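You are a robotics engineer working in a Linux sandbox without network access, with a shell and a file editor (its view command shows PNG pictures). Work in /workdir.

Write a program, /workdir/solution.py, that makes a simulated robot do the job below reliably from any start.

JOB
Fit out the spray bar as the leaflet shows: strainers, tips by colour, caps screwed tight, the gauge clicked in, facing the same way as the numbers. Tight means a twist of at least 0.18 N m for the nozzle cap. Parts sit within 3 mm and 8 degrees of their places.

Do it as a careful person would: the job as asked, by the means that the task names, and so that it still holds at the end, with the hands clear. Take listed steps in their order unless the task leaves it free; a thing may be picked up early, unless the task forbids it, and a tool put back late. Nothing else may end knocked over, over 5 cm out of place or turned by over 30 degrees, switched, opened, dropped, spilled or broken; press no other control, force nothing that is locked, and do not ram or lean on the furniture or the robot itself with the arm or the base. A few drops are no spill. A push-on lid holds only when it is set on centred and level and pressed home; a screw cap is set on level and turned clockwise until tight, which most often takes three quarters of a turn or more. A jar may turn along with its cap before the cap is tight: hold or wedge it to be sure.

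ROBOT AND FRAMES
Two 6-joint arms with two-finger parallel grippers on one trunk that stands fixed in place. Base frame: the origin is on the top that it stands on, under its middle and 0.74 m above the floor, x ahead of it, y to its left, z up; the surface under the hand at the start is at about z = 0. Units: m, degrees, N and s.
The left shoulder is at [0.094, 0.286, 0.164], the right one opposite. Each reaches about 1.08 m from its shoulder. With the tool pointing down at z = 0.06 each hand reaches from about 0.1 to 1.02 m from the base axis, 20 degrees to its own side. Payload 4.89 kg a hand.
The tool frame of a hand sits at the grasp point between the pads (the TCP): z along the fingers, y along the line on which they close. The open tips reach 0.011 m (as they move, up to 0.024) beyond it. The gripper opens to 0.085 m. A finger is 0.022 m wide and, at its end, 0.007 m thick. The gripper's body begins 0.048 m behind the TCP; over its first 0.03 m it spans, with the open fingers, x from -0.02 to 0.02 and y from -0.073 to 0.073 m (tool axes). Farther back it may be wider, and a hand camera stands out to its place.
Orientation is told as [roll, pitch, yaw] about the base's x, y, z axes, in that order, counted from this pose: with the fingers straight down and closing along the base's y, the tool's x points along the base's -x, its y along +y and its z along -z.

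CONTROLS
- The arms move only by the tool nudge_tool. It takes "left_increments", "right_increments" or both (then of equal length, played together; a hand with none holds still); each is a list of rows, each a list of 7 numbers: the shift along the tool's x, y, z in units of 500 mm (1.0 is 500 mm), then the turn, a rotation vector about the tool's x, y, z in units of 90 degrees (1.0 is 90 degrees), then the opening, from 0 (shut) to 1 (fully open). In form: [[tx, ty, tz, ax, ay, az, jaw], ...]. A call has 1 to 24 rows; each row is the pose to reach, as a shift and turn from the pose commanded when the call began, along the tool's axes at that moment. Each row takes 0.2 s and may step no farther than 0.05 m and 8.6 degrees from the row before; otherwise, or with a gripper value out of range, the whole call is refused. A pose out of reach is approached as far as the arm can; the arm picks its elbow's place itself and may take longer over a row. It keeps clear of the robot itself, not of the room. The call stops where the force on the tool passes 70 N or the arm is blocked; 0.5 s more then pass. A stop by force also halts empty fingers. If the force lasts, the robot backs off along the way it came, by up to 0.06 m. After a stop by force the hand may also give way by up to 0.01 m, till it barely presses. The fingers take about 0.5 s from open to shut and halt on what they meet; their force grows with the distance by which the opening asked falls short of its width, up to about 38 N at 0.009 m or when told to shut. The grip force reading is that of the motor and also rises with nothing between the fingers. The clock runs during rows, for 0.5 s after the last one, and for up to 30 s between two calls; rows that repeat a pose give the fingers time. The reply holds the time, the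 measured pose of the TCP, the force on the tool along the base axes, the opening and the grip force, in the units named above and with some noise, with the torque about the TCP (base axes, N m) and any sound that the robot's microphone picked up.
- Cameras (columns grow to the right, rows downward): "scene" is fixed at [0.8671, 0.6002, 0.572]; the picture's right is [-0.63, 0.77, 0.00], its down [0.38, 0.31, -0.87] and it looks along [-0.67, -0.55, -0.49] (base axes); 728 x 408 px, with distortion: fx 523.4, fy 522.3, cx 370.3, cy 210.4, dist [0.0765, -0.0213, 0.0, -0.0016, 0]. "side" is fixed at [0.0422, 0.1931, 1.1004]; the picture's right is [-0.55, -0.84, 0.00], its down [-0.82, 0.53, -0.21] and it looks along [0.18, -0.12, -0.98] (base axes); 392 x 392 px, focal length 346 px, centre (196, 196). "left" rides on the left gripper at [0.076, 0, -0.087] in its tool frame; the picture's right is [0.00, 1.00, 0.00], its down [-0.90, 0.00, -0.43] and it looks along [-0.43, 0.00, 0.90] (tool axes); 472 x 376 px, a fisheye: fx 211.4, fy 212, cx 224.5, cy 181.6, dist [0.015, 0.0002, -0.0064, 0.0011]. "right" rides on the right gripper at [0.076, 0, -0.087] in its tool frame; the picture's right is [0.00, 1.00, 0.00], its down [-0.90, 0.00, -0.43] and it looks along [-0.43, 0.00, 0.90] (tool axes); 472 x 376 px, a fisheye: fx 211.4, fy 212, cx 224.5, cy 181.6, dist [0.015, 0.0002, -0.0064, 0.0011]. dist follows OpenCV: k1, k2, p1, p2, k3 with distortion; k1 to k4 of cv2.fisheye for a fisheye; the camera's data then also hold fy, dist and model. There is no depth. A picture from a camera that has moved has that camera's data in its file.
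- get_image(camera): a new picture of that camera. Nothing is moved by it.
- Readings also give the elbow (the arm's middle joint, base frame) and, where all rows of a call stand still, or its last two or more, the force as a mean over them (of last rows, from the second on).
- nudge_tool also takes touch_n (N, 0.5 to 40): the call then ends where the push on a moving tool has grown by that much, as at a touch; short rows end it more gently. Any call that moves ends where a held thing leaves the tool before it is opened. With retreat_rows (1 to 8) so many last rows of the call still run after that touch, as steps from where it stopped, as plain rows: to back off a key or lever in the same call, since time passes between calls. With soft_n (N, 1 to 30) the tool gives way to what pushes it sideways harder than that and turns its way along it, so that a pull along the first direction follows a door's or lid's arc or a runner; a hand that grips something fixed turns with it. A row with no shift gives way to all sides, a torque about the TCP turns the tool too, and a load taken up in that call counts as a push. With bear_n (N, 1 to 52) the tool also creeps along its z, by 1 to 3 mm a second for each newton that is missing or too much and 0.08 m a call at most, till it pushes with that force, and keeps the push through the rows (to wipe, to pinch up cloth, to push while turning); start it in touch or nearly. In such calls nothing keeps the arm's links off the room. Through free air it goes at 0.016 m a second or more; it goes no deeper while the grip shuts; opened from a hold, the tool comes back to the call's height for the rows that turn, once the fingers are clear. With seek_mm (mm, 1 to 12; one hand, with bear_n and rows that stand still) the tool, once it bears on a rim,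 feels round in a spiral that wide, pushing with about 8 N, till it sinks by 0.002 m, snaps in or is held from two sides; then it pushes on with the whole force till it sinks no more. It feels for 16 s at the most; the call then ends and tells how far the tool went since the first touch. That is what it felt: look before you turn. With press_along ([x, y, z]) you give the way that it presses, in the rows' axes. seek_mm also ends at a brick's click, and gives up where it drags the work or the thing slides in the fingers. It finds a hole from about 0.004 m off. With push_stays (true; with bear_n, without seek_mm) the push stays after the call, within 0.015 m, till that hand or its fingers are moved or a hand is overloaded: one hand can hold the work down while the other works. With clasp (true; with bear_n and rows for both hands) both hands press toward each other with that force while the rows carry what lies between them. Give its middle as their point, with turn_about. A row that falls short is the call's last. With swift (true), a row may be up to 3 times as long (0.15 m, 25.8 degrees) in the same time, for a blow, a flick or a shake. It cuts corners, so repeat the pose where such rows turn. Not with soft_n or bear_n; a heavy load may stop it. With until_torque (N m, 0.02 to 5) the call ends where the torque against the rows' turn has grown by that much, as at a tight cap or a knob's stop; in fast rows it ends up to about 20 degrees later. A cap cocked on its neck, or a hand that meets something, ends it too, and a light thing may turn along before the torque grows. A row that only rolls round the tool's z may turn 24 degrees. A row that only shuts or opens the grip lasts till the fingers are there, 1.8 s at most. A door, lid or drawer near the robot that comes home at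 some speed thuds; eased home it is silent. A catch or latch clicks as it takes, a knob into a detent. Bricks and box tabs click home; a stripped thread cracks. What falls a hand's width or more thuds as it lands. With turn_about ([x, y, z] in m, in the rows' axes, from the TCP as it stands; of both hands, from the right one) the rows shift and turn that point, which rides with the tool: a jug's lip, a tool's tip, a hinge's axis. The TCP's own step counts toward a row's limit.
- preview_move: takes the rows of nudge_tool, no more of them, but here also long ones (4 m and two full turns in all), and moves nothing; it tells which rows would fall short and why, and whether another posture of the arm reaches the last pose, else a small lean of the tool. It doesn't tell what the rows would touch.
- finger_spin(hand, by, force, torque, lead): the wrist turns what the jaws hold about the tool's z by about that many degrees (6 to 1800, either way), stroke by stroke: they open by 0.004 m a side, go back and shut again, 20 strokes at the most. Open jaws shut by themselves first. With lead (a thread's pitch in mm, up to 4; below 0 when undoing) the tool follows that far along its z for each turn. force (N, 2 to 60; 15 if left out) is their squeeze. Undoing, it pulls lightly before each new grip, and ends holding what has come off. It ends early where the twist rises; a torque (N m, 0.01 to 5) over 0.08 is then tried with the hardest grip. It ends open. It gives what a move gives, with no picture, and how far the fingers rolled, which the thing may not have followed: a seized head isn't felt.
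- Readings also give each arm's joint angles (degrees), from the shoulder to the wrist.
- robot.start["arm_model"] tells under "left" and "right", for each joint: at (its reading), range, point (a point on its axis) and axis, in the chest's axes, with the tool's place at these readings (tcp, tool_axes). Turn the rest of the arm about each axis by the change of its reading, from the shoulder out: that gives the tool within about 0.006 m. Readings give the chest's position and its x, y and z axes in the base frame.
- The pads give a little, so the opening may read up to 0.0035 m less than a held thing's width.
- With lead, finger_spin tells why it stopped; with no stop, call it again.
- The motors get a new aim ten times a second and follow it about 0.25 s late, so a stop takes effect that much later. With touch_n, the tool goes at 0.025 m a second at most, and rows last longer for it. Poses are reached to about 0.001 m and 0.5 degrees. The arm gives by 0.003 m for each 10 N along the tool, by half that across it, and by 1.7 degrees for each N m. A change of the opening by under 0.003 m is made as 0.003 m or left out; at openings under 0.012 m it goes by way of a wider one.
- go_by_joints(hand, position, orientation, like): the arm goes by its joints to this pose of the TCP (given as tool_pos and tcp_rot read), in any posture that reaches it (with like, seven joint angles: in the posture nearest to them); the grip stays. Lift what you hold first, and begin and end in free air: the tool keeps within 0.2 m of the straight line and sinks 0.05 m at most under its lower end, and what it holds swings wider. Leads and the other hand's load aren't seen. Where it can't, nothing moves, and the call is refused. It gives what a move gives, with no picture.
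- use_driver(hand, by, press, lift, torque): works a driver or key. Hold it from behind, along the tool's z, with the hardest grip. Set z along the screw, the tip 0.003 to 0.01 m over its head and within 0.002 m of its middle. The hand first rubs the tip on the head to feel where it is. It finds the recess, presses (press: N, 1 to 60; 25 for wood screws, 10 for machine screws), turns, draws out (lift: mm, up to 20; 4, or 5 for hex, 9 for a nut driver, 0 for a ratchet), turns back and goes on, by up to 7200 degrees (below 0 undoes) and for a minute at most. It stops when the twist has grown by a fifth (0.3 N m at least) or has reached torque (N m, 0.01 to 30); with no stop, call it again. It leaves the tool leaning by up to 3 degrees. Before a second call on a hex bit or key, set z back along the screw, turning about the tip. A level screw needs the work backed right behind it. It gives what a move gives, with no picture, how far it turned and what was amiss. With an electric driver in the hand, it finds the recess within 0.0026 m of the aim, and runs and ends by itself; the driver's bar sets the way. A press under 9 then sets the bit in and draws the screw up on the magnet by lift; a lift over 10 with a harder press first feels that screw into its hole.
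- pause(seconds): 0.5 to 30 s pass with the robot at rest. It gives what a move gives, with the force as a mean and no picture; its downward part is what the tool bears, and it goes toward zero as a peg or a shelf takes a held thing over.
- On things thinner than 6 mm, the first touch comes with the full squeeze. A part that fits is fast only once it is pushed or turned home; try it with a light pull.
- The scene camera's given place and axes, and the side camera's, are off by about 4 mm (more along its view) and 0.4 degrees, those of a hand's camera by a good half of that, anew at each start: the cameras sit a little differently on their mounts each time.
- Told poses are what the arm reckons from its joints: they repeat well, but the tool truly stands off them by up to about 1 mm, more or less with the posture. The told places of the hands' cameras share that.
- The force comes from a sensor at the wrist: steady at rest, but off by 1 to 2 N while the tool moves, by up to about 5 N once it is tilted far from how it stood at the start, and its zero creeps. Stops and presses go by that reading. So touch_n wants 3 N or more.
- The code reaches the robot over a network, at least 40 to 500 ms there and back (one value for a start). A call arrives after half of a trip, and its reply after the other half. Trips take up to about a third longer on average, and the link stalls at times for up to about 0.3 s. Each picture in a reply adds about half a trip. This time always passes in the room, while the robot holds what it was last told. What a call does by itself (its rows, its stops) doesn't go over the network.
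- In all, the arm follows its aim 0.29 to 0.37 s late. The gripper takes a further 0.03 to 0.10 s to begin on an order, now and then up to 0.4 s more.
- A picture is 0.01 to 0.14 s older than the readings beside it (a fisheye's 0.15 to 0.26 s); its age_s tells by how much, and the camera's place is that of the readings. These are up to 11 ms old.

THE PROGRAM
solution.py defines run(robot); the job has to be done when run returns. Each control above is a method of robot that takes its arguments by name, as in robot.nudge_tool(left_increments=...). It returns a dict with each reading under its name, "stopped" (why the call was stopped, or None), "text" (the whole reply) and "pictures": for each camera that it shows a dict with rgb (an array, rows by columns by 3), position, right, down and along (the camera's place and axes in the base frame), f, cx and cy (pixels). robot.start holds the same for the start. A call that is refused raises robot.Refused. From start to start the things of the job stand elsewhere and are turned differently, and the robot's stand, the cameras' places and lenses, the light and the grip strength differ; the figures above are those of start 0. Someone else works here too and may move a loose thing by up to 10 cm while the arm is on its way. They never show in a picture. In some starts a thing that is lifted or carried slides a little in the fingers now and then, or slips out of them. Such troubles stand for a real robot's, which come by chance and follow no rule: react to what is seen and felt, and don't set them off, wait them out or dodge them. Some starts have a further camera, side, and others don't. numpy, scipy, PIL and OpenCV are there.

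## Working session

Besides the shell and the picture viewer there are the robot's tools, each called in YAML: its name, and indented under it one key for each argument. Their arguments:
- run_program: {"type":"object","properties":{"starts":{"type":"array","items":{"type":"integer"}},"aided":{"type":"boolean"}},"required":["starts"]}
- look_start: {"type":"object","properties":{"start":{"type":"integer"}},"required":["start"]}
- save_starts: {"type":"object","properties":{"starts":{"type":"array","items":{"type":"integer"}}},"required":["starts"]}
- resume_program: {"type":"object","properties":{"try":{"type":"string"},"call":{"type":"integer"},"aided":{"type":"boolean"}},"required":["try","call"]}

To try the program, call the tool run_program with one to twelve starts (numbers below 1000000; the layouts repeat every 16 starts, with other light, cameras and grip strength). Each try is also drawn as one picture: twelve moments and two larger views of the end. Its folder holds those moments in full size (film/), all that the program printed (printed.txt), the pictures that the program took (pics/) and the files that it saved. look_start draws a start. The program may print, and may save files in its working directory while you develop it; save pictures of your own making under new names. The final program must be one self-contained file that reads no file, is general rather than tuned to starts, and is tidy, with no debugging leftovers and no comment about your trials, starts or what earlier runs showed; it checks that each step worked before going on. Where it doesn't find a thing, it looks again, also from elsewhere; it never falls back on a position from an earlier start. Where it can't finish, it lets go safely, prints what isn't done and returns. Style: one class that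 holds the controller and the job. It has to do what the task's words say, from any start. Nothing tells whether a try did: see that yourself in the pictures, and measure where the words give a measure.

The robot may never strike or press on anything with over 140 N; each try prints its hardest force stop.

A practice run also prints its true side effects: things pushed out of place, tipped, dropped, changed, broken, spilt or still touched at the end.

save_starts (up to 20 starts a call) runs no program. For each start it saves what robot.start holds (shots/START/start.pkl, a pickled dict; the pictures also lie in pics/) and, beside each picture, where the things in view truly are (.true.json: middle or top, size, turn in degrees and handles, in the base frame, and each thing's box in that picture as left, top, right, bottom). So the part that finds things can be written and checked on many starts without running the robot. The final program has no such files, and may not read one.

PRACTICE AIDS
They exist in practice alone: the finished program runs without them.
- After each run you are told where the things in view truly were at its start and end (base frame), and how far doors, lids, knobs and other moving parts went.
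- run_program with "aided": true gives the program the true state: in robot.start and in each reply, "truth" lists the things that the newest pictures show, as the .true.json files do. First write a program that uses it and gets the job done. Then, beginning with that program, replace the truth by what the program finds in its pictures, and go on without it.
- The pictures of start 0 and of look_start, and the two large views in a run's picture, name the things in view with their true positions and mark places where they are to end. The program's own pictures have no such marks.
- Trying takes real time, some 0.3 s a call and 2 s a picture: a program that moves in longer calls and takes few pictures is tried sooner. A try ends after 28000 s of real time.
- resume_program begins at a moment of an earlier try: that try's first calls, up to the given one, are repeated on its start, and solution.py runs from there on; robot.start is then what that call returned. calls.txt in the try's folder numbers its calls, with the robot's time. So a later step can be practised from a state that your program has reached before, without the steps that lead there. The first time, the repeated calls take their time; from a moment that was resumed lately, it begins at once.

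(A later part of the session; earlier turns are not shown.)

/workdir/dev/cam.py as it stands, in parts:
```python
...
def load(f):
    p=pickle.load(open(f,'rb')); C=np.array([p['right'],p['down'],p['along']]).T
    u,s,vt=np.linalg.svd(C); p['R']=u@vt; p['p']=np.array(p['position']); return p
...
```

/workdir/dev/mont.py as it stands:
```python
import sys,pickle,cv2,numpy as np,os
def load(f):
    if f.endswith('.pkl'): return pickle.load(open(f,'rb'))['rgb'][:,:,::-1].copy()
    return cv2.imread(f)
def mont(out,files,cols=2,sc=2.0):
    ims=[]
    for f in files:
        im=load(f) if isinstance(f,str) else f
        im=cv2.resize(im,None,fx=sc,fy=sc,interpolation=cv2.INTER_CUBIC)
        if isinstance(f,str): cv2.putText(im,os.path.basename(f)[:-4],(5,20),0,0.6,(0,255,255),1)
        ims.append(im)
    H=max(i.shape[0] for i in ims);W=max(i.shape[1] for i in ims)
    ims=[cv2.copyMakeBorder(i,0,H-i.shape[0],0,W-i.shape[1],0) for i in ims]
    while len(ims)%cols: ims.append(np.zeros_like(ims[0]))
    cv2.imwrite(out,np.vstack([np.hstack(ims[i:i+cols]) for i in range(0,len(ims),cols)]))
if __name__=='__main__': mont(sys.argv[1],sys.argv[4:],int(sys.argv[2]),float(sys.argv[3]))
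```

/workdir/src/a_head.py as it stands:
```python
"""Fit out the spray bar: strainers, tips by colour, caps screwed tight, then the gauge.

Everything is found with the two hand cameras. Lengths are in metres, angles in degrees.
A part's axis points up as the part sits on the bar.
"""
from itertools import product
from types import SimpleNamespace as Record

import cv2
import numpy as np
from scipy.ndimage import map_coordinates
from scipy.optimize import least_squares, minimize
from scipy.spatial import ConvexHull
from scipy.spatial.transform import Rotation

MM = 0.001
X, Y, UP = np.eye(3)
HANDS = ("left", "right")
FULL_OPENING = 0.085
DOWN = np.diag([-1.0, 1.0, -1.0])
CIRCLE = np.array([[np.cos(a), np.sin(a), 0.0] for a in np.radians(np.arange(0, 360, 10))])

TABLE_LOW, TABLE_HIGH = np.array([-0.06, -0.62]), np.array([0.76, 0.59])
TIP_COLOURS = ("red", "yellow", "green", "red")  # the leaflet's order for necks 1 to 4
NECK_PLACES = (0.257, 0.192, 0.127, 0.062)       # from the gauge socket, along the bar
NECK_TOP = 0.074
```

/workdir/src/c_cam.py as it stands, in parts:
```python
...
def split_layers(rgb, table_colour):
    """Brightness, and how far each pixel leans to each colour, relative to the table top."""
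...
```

View /workdir/v/a.png

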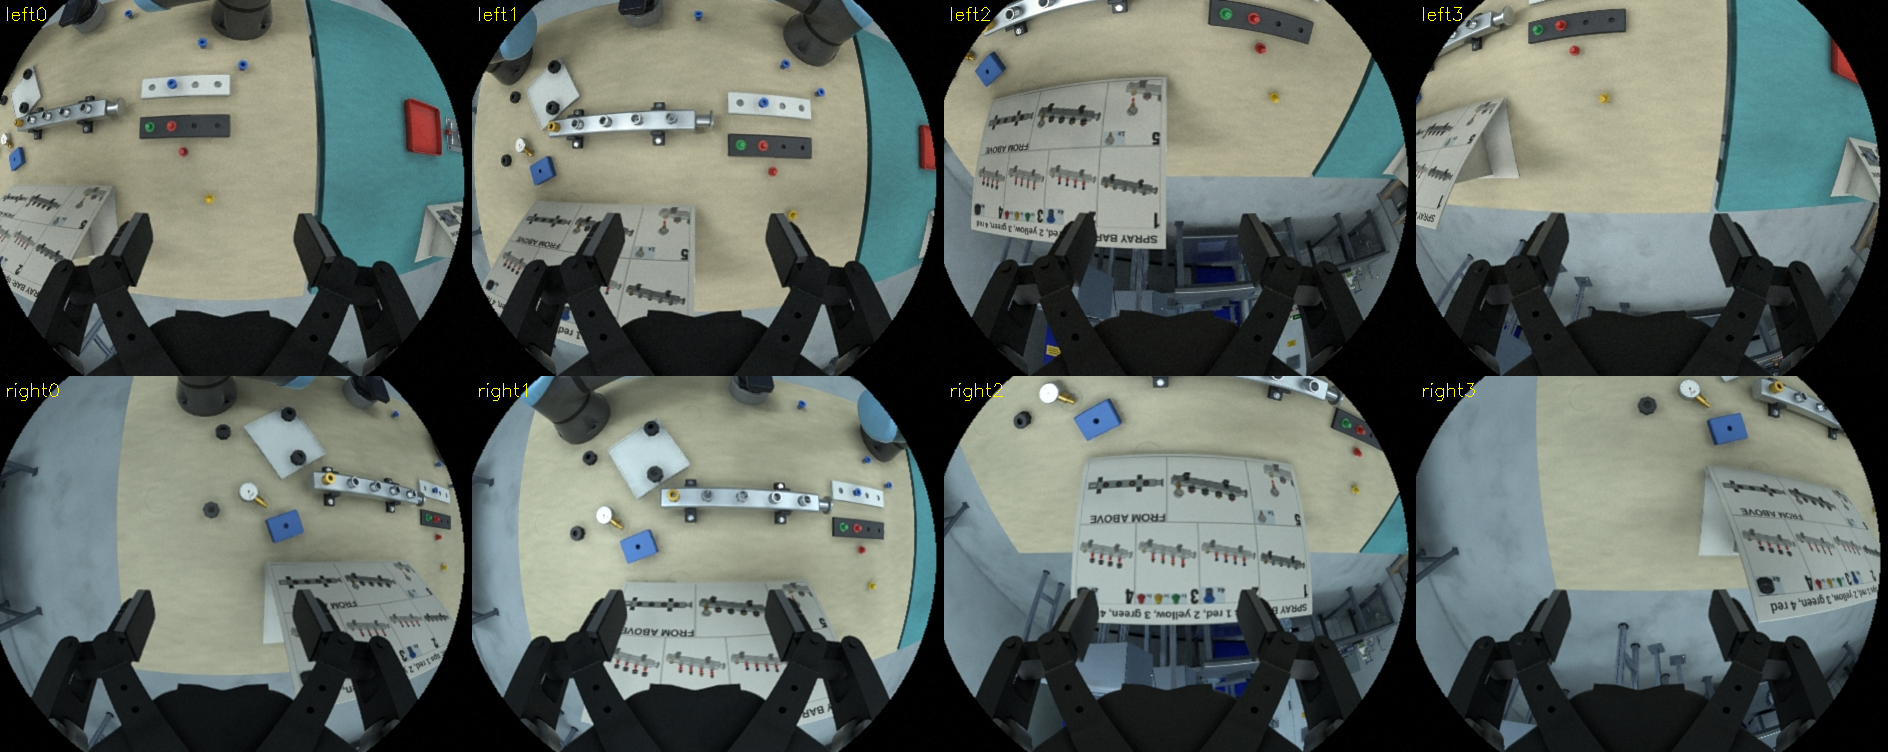

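run_program:
  starts: [8,9,10,11,12,13,14,15]
  aided: true

```text
start 8: the program ran to its end; ended at 28 s after 18 calls; force stops 0; side effects: none; picture: runs/010_start8/film.png
truly, at the start (base frame, m): nozzle strainer middle [0.23, 0.435, 0.012], turned 106.0 degrees; spray tip middle [0.424, 0.256, 0.012], turned 7.0 degrees; nozzle strainer middle [0.195, 0.229, 0.012], turned -72.0 degrees; spray tip middle [0.521, 0.311, 0.012], turned -25.0 degrees; nozzle strainer middle [0.255, 0.271, 0.017], turned -90.0 degrees; spray tip middle [0.409, 0.084, 0.012], turned -44.0 degrees; nozzle strainer middle [0.118, 0.073, 0.012], turned 54.0 degrees; spray tip middle [0.414, 0.332, 0.012], turned -66.0 degrees; nozzle cap middle [0.098, -0.229, 0.01], turned -54.0 degrees; nozzle cap middle [0.317, -0.46, 0.01], turned -135.0 degrees; nozzle cap middle [0.305, -0.274, 0.018], turned -41.0 degrees; nozzle cap middle [0.326, -0.351, 0.018], turned -57.0 degrees; pressure gauge middle [0.409, -0.181, 0.011], turned 99.0 degrees; leaflet middle [0.578, 0.011, 0.133], turned -87.0 degrees; black tip block middle [0.345, 0.295, 0.006], turned -90.0 degrees; blue gauge block middle [0.425, -0.32, 0.011], turned -90.0 degrees
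truly, at the end (base frame, m): nozzle strainer middle [0.23, 0.435, 0.012], turned 106.0 degrees; spray tip middle [0.424, 0.256, 0.012], turned 7.0 degrees; nozzle strainer middle [0.195, 0.229, 0.012], turned -72.0 degrees; spray tip middle [0.521, 0.311, 0.012], turned -25.0 degrees; nozzle strainer middle [0.255, 0.271, 0.017], turned -90.0 degrees; spray tip middle [0.409, 0.084, 0.012], turned -44.0 degrees; nozzle strainer middle [0.118, 0.073, 0.012], turned 54.0 degrees; spray tip middle [0.414, 0.332, 0.012], turned -66.0 degrees; nozzle cap middle [0.098, -0.229, 0.01], turned -54.0 degrees; nozzle cap middle [0.317, -0.46, 0.01], turned -135.0 degrees; nozzle cap middle [0.305, -0.274, 0.018], turned -41.0 degrees; nozzle cap middle [0.326, -0.351, 0.018], turned -57.0 degrees; pressure gauge middle [0.409, -0.181, 0.011], turned 99.0 degrees; blue gauge block middle [0.425, -0.32, 0.011], turned -90.0 degrees; black tip block middle [0.345, 0.295, 0.006], turned -90.0 degrees; white kitting board middle [0.295, -0.32, 0.006], turned -90.0 degrees
real 33.98496747016907

start 9: the program ran to its end; ended at 24 s after 18 calls; force stops 0; side effects: none; picture: runs/010_start9/film.png
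truly, at the start (base frame, m): nozzle strainer middle [0.35, 0.4, 0.012], turned -155.0 degrees; spray tip middle [0.308, 0.202, 0.018], turned -96.0 degrees; nozzle strainer middle [0.054, 0.295, 0.012], turned 42.0 degrees; spray tip middle [0.349, 0.47, 0.012], turned -100.0 degrees; nozzle strainer middle [0.064, 0.227, 0.012], turned 104.0 degrees; spray tip middle [0.303, 0.154, 0.018], turned -96.0 degrees; nozzle strainer middle [0.223, 0.176, 0.012], turned -21.0 degrees; spray tip middle [0.288, 0.45, 0.012], turned 163.0 degrees; nozzle cap middle [0.01, -0.224, 0.01], turned 122.0 degrees; nozzle cap middle [0.301, -0.482, 0.01], turned 26.0 degrees; nozzle cap middle [0.276, -0.289, 0.018], turned -68.0 degrees; nozzle cap middle [0.367, -0.398, 0.01], turned -115.0 degrees; pressure gauge middle [0.327, -0.211, 0.011], turned 29.0 degrees; leaflet middle [0.522, 0.065, 0.133], turned -79.0 degrees; blue gauge block middle [0.375, -0.32, 0.011], turned -90.0 degrees
truly, at the end (base frame, m): nozzle strainer middle [0.35, 0.4, 0.012], turned -155.0 degrees; spray tip middle [0.308, 0.202, 0.018], turned -96.0 degrees; spray tip middle [0.349, 0.47, 0.012], turned -100.0 degrees; nozzle strainer middle [0.064, 0.227, 0.012], turned 104.0 degrees; spray tip middle [0.303, 0.154, 0.018], turned -96.0 degrees; nozzle strainer middle [0.223, 0.176, 0.012], turned -21.0 degrees; spray tip middle [0.288, 0.45, 0.012], turned 163.0 degrees; nozzle cap middle [0.01, -0.224, 0.01], turned 122.0 degrees; nozzle cap middle [0.301, -0.482, 0.01], turned 26.0 degrees; nozzle cap middle [0.276, -0.289, 0.018], turned -68.0 degrees; nozzle cap middle [0.367, -0.398, 0.01], turned -115.0 degrees; pressure gauge middle [0.327, -0.211, 0.011], turned 29.0 degrees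; blue gauge block middle [0.375, -0.32, 0.011], turned -90.0 degrees; leaflet middle [0.522, 0.065, 0.133], turned -79.0 degrees; black tip block middle [0.311, 0.226, 0.006], turned -96.0 degrees
real 29.553178310394287

start 10: the program ran to its end; ended at 25 s after 18 calls; force stops 0; side effects: none; picture: runs/010_start10/film.png
truly, at the start (base frame, m): nozzle strainer middle [0.237, 0.4, 0.012], turned 81.0 degrees; spray tip middle [0.44, 0.253, 0.012], turned -30.0 degrees; nozzle strainer middle [0.259, 0.306, 0.012], turned -111.0 degrees; spray tip middle [0.294, 0.397, 0.012], turned 79.0 degrees; nozzle strainer middle [0.144, 0.204, 0.017], turned -83.0 degrees; spray tip middle [0.392, 0.134, 0.012], turned 82.0 degrees; nozzle strainer middle [0.239, 0.164, 0.012], turned -84.0 degrees; spray tip middle [0.41, 0.315, 0.012], turned -130.0 degrees; nozzle cap middle [0.102, -0.195, 0.01], turned -18.0 degrees; nozzle cap middle [0.167, -0.344, 0.01], turned -54.0 degrees; nozzle cap middle [0.328, -0.262, 0.01], turned 85.0 degrees; nozzle cap middle [0.334, -0.381, 0.018], turned -58.0 degrees; pressure gauge middle [0.406, -0.193, 0.011], turned 42.0 degrees; leaflet middle [0.612, 0.04, 0.133], turned -92.0 degrees; black tip block middle [0.345, 0.295, 0.006], turned -90.0 degrees
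truly, at the end (base frame, m): nozzle strainer middle [0.237, 0.4, 0.012], turned 81.0 degrees; spray tip middle [0.44, 0.253, 0.012], turned -30.0 degrees; nozzle strainer middle [0.259, 0.306, 0.012], turned -111.0 degrees; spray tip middle [0.294, 0.397, 0.012], turned 79.0 degrees; nozzle strainer middle [0.144, 0.204, 0.017], turned -83.0 degrees; spray tip middle [0.392, 0.134, 0.012], turned 82.0 degrees; nozzle strainer middle [0.239, 0.164, 0.012], turned -84.0 degrees; spray tip middle [0.41, 0.315, 0.012], turned -130.0 degrees; nozzle cap middle [0.102, -0.195, 0.01], turned -18.0 degrees; nozzle cap middle [0.167, -0.344, 0.01], turned -54.0 degrees; nozzle cap middle [0.328, -0.262, 0.01], turned 85.0 degrees; nozzle cap middle [0.334, -0.381, 0.018], turned -58.0 degrees; pressure gauge middle [0.406, -0.193, 0.011], turned 42.0 degrees; blue gauge block middle [0.425, -0.32, 0.011], turned -90.0 degrees; black tip block middle [0.345, 0.295, 0.006], turned -90.0 degrees; white kitting board middle [0.304, -0.349, 0.006], turned -91.0 degrees
real 30.741946935653687

start 11: the program ran to its end; ended at 24 s after 18 calls; force stops 0; side effects: none; picture: runs/010_start11/film.png
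truly, at the start (base frame, m): nozzle strainer middle [0.405, 0.411, 0.012], turned -143.0 degrees; spray tip middle [0.41, 0.232, 0.009], turned 91.0 degrees; nozzle strainer middle [0.167, 0.153, 0.017], turned -97.0 degrees; spray tip middle [0.442, 0.333, 0.012], turned 145.0 degrees; nozzle strainer middle [0.215, 0.111, 0.008], turned 100.0 degrees; spray tip middle [0.371, 0.111, 0.012], turned 136.0 degrees; nozzle strainer middle [0.252, 0.17, 0.012], turned -61.0 degrees; spray tip middle [0.492, 0.267, 0.012], turned -34.0 degrees; nozzle cap middle [0.22, -0.332, 0.018], turned 8.0 degrees; nozzle cap middle [0.332, -0.501, 0.01], turned -129.0 degrees; nozzle cap middle [0.403, -0.268, 0.01], turned 50.0 degrees; nozzle cap middle [0.269, -0.384, 0.018], turned -71.0 degrees; pressure gauge middle [0.548, -0.31, 0.011], turned -39.0 degrees; leaflet middle [0.532, -0.006, 0.133], turned -88.0 degrees; blue gauge block middle [0.425, -0.37, 0.011], turned -90.0 degrees; black tip block middle [0.36, 0.267, 0.006], turned -93.0 degrees
truly, at the end (base frame, m): nozzle strainer middle [0.405, 0.411, 0.012], turned -143.0 degrees; spray tip middle [0.41, 0.232, 0.009], turned 91.0 degrees; nozzle strainer middle [0.167, 0.153, 0.017], turned -97.0 degrees; spray tip middle [0.442, 0.333, 0.012], turned 145.0 degrees; nozzle strainer middle [0.215, 0.111, 0.008], turned 100.0 degrees; spray tip middle [0.371, 0.111, 0.012], turned 136.0 degrees; nozzle strainer middle [0.252, 0.17, 0.012], turned -61.0 degrees; spray tip middle [0.492, 0.267, 0.012], turned -34.0 degrees; nozzle cap middle [0.22, -0.332, 0.018], turned 8.0 degrees; nozzle cap middle [0.332, -0.501, 0.01], turned -129.0 degrees; nozzle cap middle [0.403, -0.268, 0.01], turned 50.0 degrees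; nozzle cap middle [0.269, -0.384, 0.018], turned -71.0 degrees; pressure gauge middle [0.548, -0.31, 0.011], turned -39.0 degrees; blue gauge block middle [0.425, -0.37, 0.011], turned -90.0 degrees; black tip block middle [0.36, 0.267, 0.006], turned -93.0 degrees
real 36.12147498130798

start 12: the program ran to its end; ended at 29 s after 18 calls; force stops 0; side effects: none; picture: runs/010_start12/film.png
truly, at the start (base frame, m): nozzle strainer middle [0.357, 0.436, 0.012], turned 116.0 degrees; spray tip middle [0.453, 0.16, 0.018], turned -98.0 degrees; nozzle strainer middle [0.209, 0.33, 0.012], turned -91.0 degrees; spray tip middle [0.383, 0.388, 0.012], turned 83.0 degrees; nozzle strainer middle [0.199, 0.272, 0.012], turned 17.0 degrees; spray tip middle [0.333, 0.21, 0.012], turned -76.0 degrees; nozzle strainer middle [0.255, 0.223, 0.017], turned -90.0 degrees; spray tip middle [0.358, 0.326, 0.012], turned 158.0 degrees; nozzle cap middle [0.207, -0.24, 0.018], turned -39.0 degrees; nozzle cap middle [0.148, -0.305, 0.018], turned -93.0 degrees; nozzle cap middle [0.407, -0.165, 0.01], turned -108.0 degrees; nozzle cap middle [0.208, -0.32, 0.018], turned -71.0 degrees; pressure gauge middle [0.434, -0.459, 0.011], turned -15.0 degrees; leaflet middle [0.625, -0.057, 0.133], turned -93.0 degrees; black tip block middle [0.456, 0.183, 0.006], turned -98.0 degrees; blue gauge block middle [0.425, -0.32, 0.011], turned -90.0 degrees
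truly, at the end (base frame, m): nozzle strainer middle [0.357, 0.436, 0.012], turned 116.0 degrees; spray tip middle [0.453, 0.16, 0.018], turned -98.0 degrees; nozzle strainer middle [0.209, 0.33, 0.012], turned -91.0 degrees; spray tip middle [0.383, 0.388, 0.012], turned 83.0 degrees; nozzle strainer middle [0.199, 0.272, 0.012], turned 17.0 degrees; spray tip middle [0.333, 0.21, 0.012], turned -76.0 degrees; nozzle strainer middle [0.255, 0.223, 0.017], turned -90.0 degrees; spray tip middle [0.358, 0.326, 0.012], turned 158.0 degrees; nozzle cap middle [0.207, -0.24, 0.018], turned -39.0 degrees; nozzle cap middle [0.148, -0.305, 0.018], turned -93.0 degrees; nozzle cap middle [0.407, -0.165, 0.01], turned -108.0 degrees; nozzle cap middle [0.208, -0.32, 0.018], turned -71.0 degrees; pressure gauge middle [0.434, -0.459, 0.011], turned -15.0 degrees; blue gauge block middle [0.425, -0.32, 0.011], turned -90.0 degrees; black tip block middle [0.456, 0.183, 0.006], turned -98.0 degrees; leaflet middle [0.625, -0.057, 0.133], turned -93.0 degrees
real 36.66966462135315

start 13: the program ran to its end; ended at 25 s after 18 calls; force stops 0; side effects: none; picture: runs/010_start13/film.png
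truly, at the start (base frame, m): nozzle strainer middle [0.195, 0.328, 0.012], turned 172.0 degrees; spray tip middle [0.338, 0.161, 0.012], turned 15.0 degrees; nozzle strainer middle [0.288, 0.328, 0.012], turned 111.0 degrees; spray tip middle [0.425, 0.361, 0.012], turned 31.0 degrees; nozzle strainer middle [0.074, 0.115, 0.012], turned -156.0 degrees; spray tip middle [0.382, 0.054, 0.012], turned -75.0 degrees; nozzle strainer middle [0.381, 0.118, 0.012], turned -20.0 degrees; spray tip middle [0.306, 0.276, 0.012], turned -79.0 degrees; nozzle cap middle [0.146, -0.156, 0.01], turned -86.0 degrees; nozzle cap middle [0.215, -0.386, 0.018], turned -78.0 degrees; nozzle cap middle [0.413, -0.229, 0.01], turned 109.0 degrees; nozzle cap middle [0.277, -0.384, 0.018], turned -56.0 degrees; pressure gauge middle [0.576, -0.239, 0.011], turned -23.0 degrees; leaflet middle [0.537, 0.07, 0.133], turned -82.0 degrees; black tip block middle [0.345, 0.295, 0.006], turned -90.0 degrees; blue gauge block middle [0.425, -0.32, 0.011], turned -90.0 degrees
truly, at the end (base frame, m): nozzle strainer middle [0.195, 0.328, 0.012], turned 172.0 degrees; spray tip middle [0.338, 0.161, 0.012], turned 15.0 degrees; nozzle strainer middle [0.288, 0.328, 0.012], turned 111.0 degrees; spray tip middle [0.425, 0.361, 0.012], turned 31.0 degrees; nozzle strainer middle [0.074, 0.115, 0.012], turned -156.0 degrees; spray tip middle [0.382, 0.054, 0.012], turned -75.0 degrees; nozzle strainer middle [0.381, 0.118, 0.012], turned -20.0 degrees; spray tip middle [0.306, 0.276, 0.012], turned -79.0 degrees; nozzle cap middle [0.146, -0.156, 0.01], turned -86.0 degrees; nozzle cap middle [0.215, -0.386, 0.018], turned -78.0 degrees; nozzle cap middle [0.413, -0.229, 0.01], turned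 109.0 degrees; nozzle cap middle [0.277, -0.384, 0.018], turned -56.0 degrees; pressure gauge middle [0.576, -0.239, 0.011], turned -23.0 degrees; blue gauge block middle [0.425, -0.32, 0.011], turned -90.0 degrees; black tip block middle [0.345, 0.295, 0.006], turned -90.0 degrees; leaflet middle [0.537, 0.07, 0.133], turned -82.0 degrees
real 36.73789143562317

start 14: the program ran to its end; ended at 31 s after 18 calls; force stops 0; side effects: none; picture: runs/010_start14/film.png
truly, at the start (base frame, m): nozzle strainer middle [0.332, 0.404, 0.012], turned 102.0 degrees; spray tip middle [0.305, 0.288, 0.012], turned -80.0 degrees; nozzle strainer middle [0.194, 0.349, 0.012], turned -114.0 degrees; spray tip middle [0.338, 0.348, 0.011], turned 87.0 degrees; nozzle strainer middle [0.067, 0.168, 0.012], turned -44.0 degrees; spray tip middle [0.219, 0.067, 0.012], turned -40.0 degrees; nozzle strainer middle [0.196, 0.221, 0.012], turned -71.0 degrees; spray tip middle [0.38, 0.282, 0.018], turned -84.0 degrees; nozzle cap middle [0.159, -0.207, 0.018], turned 31.0 degrees; nozzle cap middle [0.156, -0.276, 0.018], turned -90.0 degrees; nozzle cap middle [0.229, -0.227, 0.018], turned -79.0 degrees; nozzle cap middle [0.31, -0.44, 0.01], turned 40.0 degrees; pressure gauge middle [0.526, -0.264, 0.011], turned -36.0 degrees; leaflet middle [0.589, 0.055, 0.133], turned -105.0 degrees; black tip block middle [0.383, 0.259, 0.006], turned -84.0 degrees
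truly, at the end (base frame, m): nozzle strainer middle [0.332, 0.404, 0.012], turned 102.0 degrees; spray tip middle [0.305, 0.288, 0.012], turned -80.0 degrees; nozzle strainer middle [0.194, 0.349, 0.012], turned -114.0 degrees; spray tip middle [0.338, 0.348, 0.011], turned 87.0 degrees; nozzle strainer middle [0.067, 0.168, 0.012], turned -44.0 degrees; spray tip middle [0.219, 0.067, 0.012], turned -40.0 degrees; nozzle strainer middle [0.196, 0.221, 0.012], turned -71.0 degrees; spray tip middle [0.38, 0.282, 0.018], turned -84.0 degrees; nozzle cap middle [0.159, -0.207, 0.018], turned 31.0 degrees; nozzle cap middle [0.156, -0.276, 0.018], turned -90.0 degrees; nozzle cap middle [0.229, -0.227, 0.018], turned -79.0 degrees; nozzle cap middle [0.31, -0.44, 0.01], turned 40.0 degrees; pressure gauge middle [0.526, -0.264, 0.011], turned -36.0 degrees; blue gauge block middle [0.425, -0.32, 0.011], turned -90.0 degrees; black tip block middle [0.383, 0.259, 0.006], turned -84.0 degrees; leaflet middle [0.589, 0.055, 0.133], turned -105.0 degrees
real 33.928041219711304

start 15: the program ran to its end; ended at 26 s after 18 calls; force stops 0; side effects: none; picture: runs/010_start15/film.png
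truly, at the start (base frame, m): nozzle strainer middle [0.201, 0.405, 0.012], turned 150.0 degrees; spray tip middle [0.394, 0.265, 0.012], turned 176.0 degrees; nozzle strainer middle [0.167, 0.308, 0.012], turned -73.0 degrees; spray tip middle [0.421, 0.386, 0.012], turned -103.0 degrees; nozzle strainer middle [0.184, 0.259, 0.012], turned 64.0 degrees; spray tip middle [0.333, 0.121, 0.012], turned -28.0 degrees; nozzle strainer middle [0.195, 0.079, 0.012], turned 39.0 degrees; spray tip middle [0.403, 0.335, 0.012], turned -110.0 degrees; nozzle cap middle [0.14, -0.199, 0.01], turned -153.0 degrees; nozzle cap middle [0.049, -0.189, 0.01], turned -11.0 degrees; nozzle cap middle [0.374, -0.093, 0.01], turned 50.0 degrees; nozzle cap middle [0.326, -0.351, 0.018], turned -57.0 degrees; pressure gauge middle [0.438, -0.276, 0.011], turned 32.0 degrees; leaflet middle [0.569, 0.044, 0.133], turned -106.0 degrees; black tip block middle [0.345, 0.295, 0.006], turned -90.0 degrees
truly, at the end (base frame, m): nozzle strainer middle [0.201, 0.405, 0.012], turned 150.0 degrees; spray tip middle [0.394, 0.265, 0.012], turned 176.0 degrees; nozzle strainer middle [0.167, 0.308, 0.012], turned -73.0 degrees; spray tip middle [0.421, 0.386, 0.012], turned -103.0 degrees; nozzle strainer middle [0.184, 0.259, 0.012], turned 64.0 degrees; spray tip middle [0.333, 0.121, 0.012], turned -28.0 degrees; nozzle strainer middle [0.195, 0.079, 0.012], turned 39.0 degrees; spray tip middle [0.403, 0.335, 0.012], turned -110.0 degrees; nozzle cap middle [0.14, -0.199, 0.01], turned -153.0 degrees; nozzle cap middle [0.049, -0.189, 0.01], turned -11.0 degrees; nozzle cap middle [0.374, -0.093, 0.01], turned 50.0 degrees; nozzle cap middle [0.326, -0.351, 0.018], turned -57.0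 degrees; pressure gauge middle [0.438, -0.276, 0.011], turned 32.0 degrees; blue gauge block middle [0.449, -0.353, 0.011], turned -81.0 degrees; black tip block middle [0.345, 0.295, 0.006], turned -90.0 degrees; white kitting board middle [0.295, -0.32, 0.006], turned -90.0 degrees
real 35.678922176361084
```

```bash
cd /workdir; mkdir -p data; for s in $(seq 0 15); do mkdir -p data/s$s; cp $(ls -d runs/009_start$s runs/010_start$s 2>/dev/null)/*.pkl data/s$s/; done; python3 dev/mont.py v/a.png 4 1.0 $(for s in $(seq 0 15); do echo data/s$s/right1.pkl; done)
```

```text
(no output)
```

View /workdir/v/a.png

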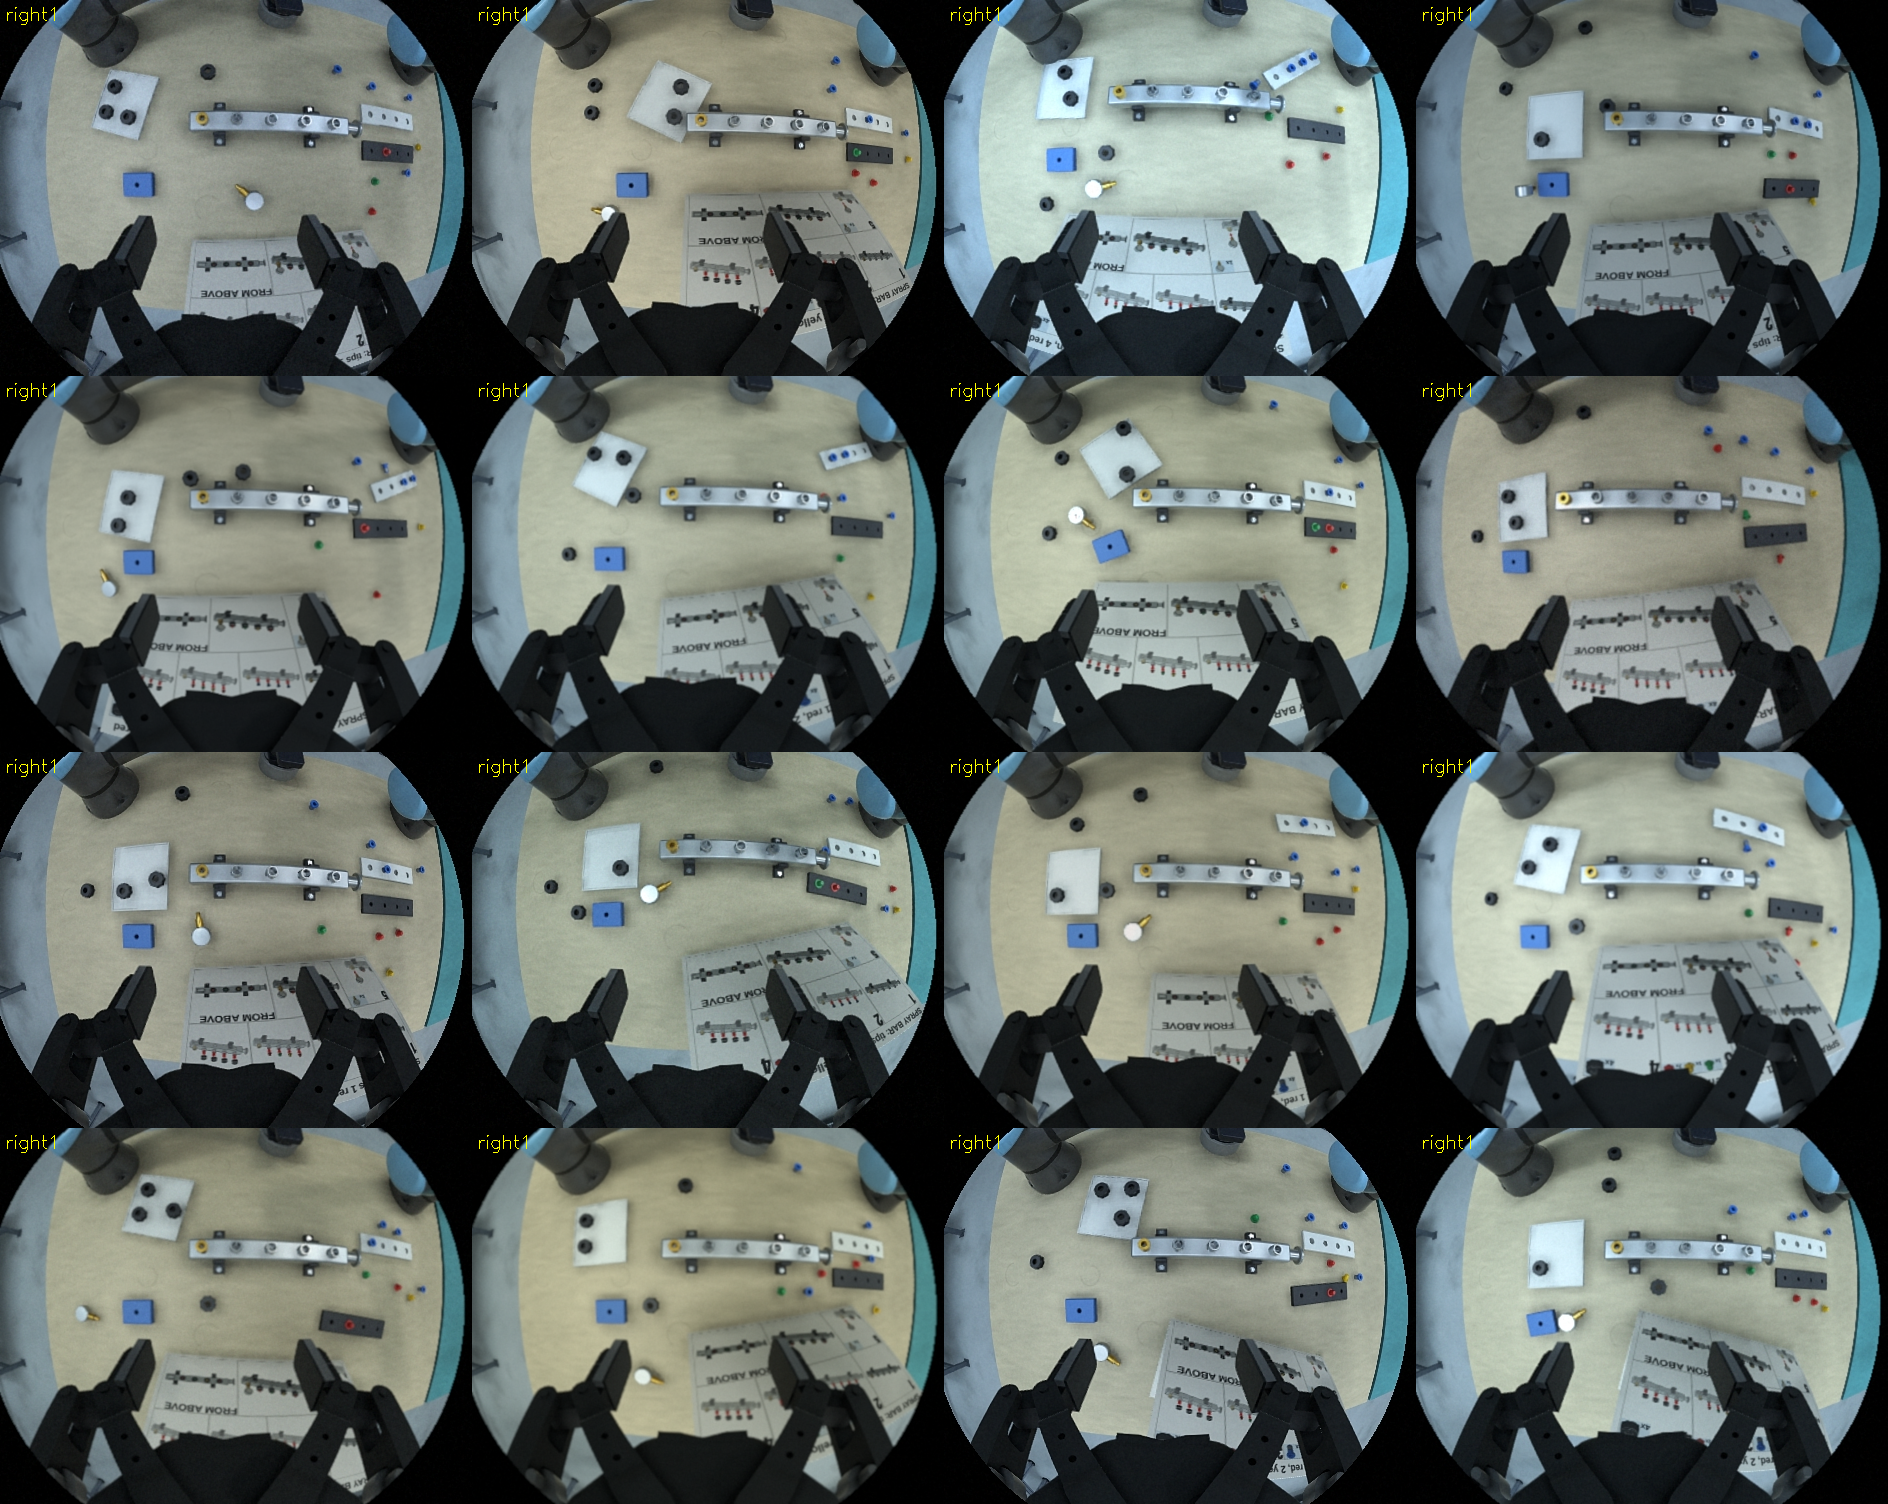

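```bash
cd /workdir; cat > dev/lay.py <<'EOF'
import sys,pickle,glob
exec(open('src/a_head.py').read()+open('src/b_geom.py').read()+open('src/c_cam.py').read())
sys.path.insert(0,'dev'); from mont import mont
ims=[]
for f in ['data/s0/left1','data/s2/left1','data/s3/right0','data/s13/right1','data/s7/left0']:
    p=pickle.load(open(f+'.pkl','rb')); rgb=p['rgb']; t=np.median(rgb[40:200,120:330].reshape(-1,3),0).astype(np.float32); L=split_layers(rgb,t)
    print(f,t,p.keys())
    ims+=[rgb[:260,:,::-1].copy()]+[cv2.applyColorMap(np.uint8(np.clip(v,0,1)*255),cv2.COLORMAP_TURBO)[:260] for v in (L['cool']/0.3+0.33,L['light']/2,L['yellow']/0.8+0.1)]
mont('v/a.png',ims,4,1.0)
EOF
python3 dev/lay.py
```

```text
data/s0/left1 [140. 145. 135.] dict_keys(['position', 'right', 'down', 'along', 'f', 'cx', 'cy', 'fy', 'dist', 'model', 'age_s', 'rgb', 'last', 'truth'])
data/s2/left1 [191. 192. 177.] dict_keys(['position', 'right', 'down', 'along', 'f', 'cx', 'cy', 'fy', 'dist', 'model', 'age_s', 'rgb', 'last', 'truth'])
data/s3/right0 [130. 138. 129.] dict_keys(['position', 'right', 'down', 'along', 'f', 'cx', 'cy', 'fy', 'dist', 'model', 'age_s', 'rgb', 'last', 'truth'])
data/s13/right1 [154. 153. 125.] dict_keys(['position', 'right', 'down', 'along', 'f', 'cx', 'cy', 'fy', 'dist', 'model', 'age_s', 'rgb', 'last', 'truth'])
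data/s7/left0 [163. 170. 158.] dict_keys(['position', 'right', 'down', 'along', 'f', 'cx', 'cy', 'fy', 'dist', 'model', 'age_s', 'rgb', 'last', 'truth'])
```

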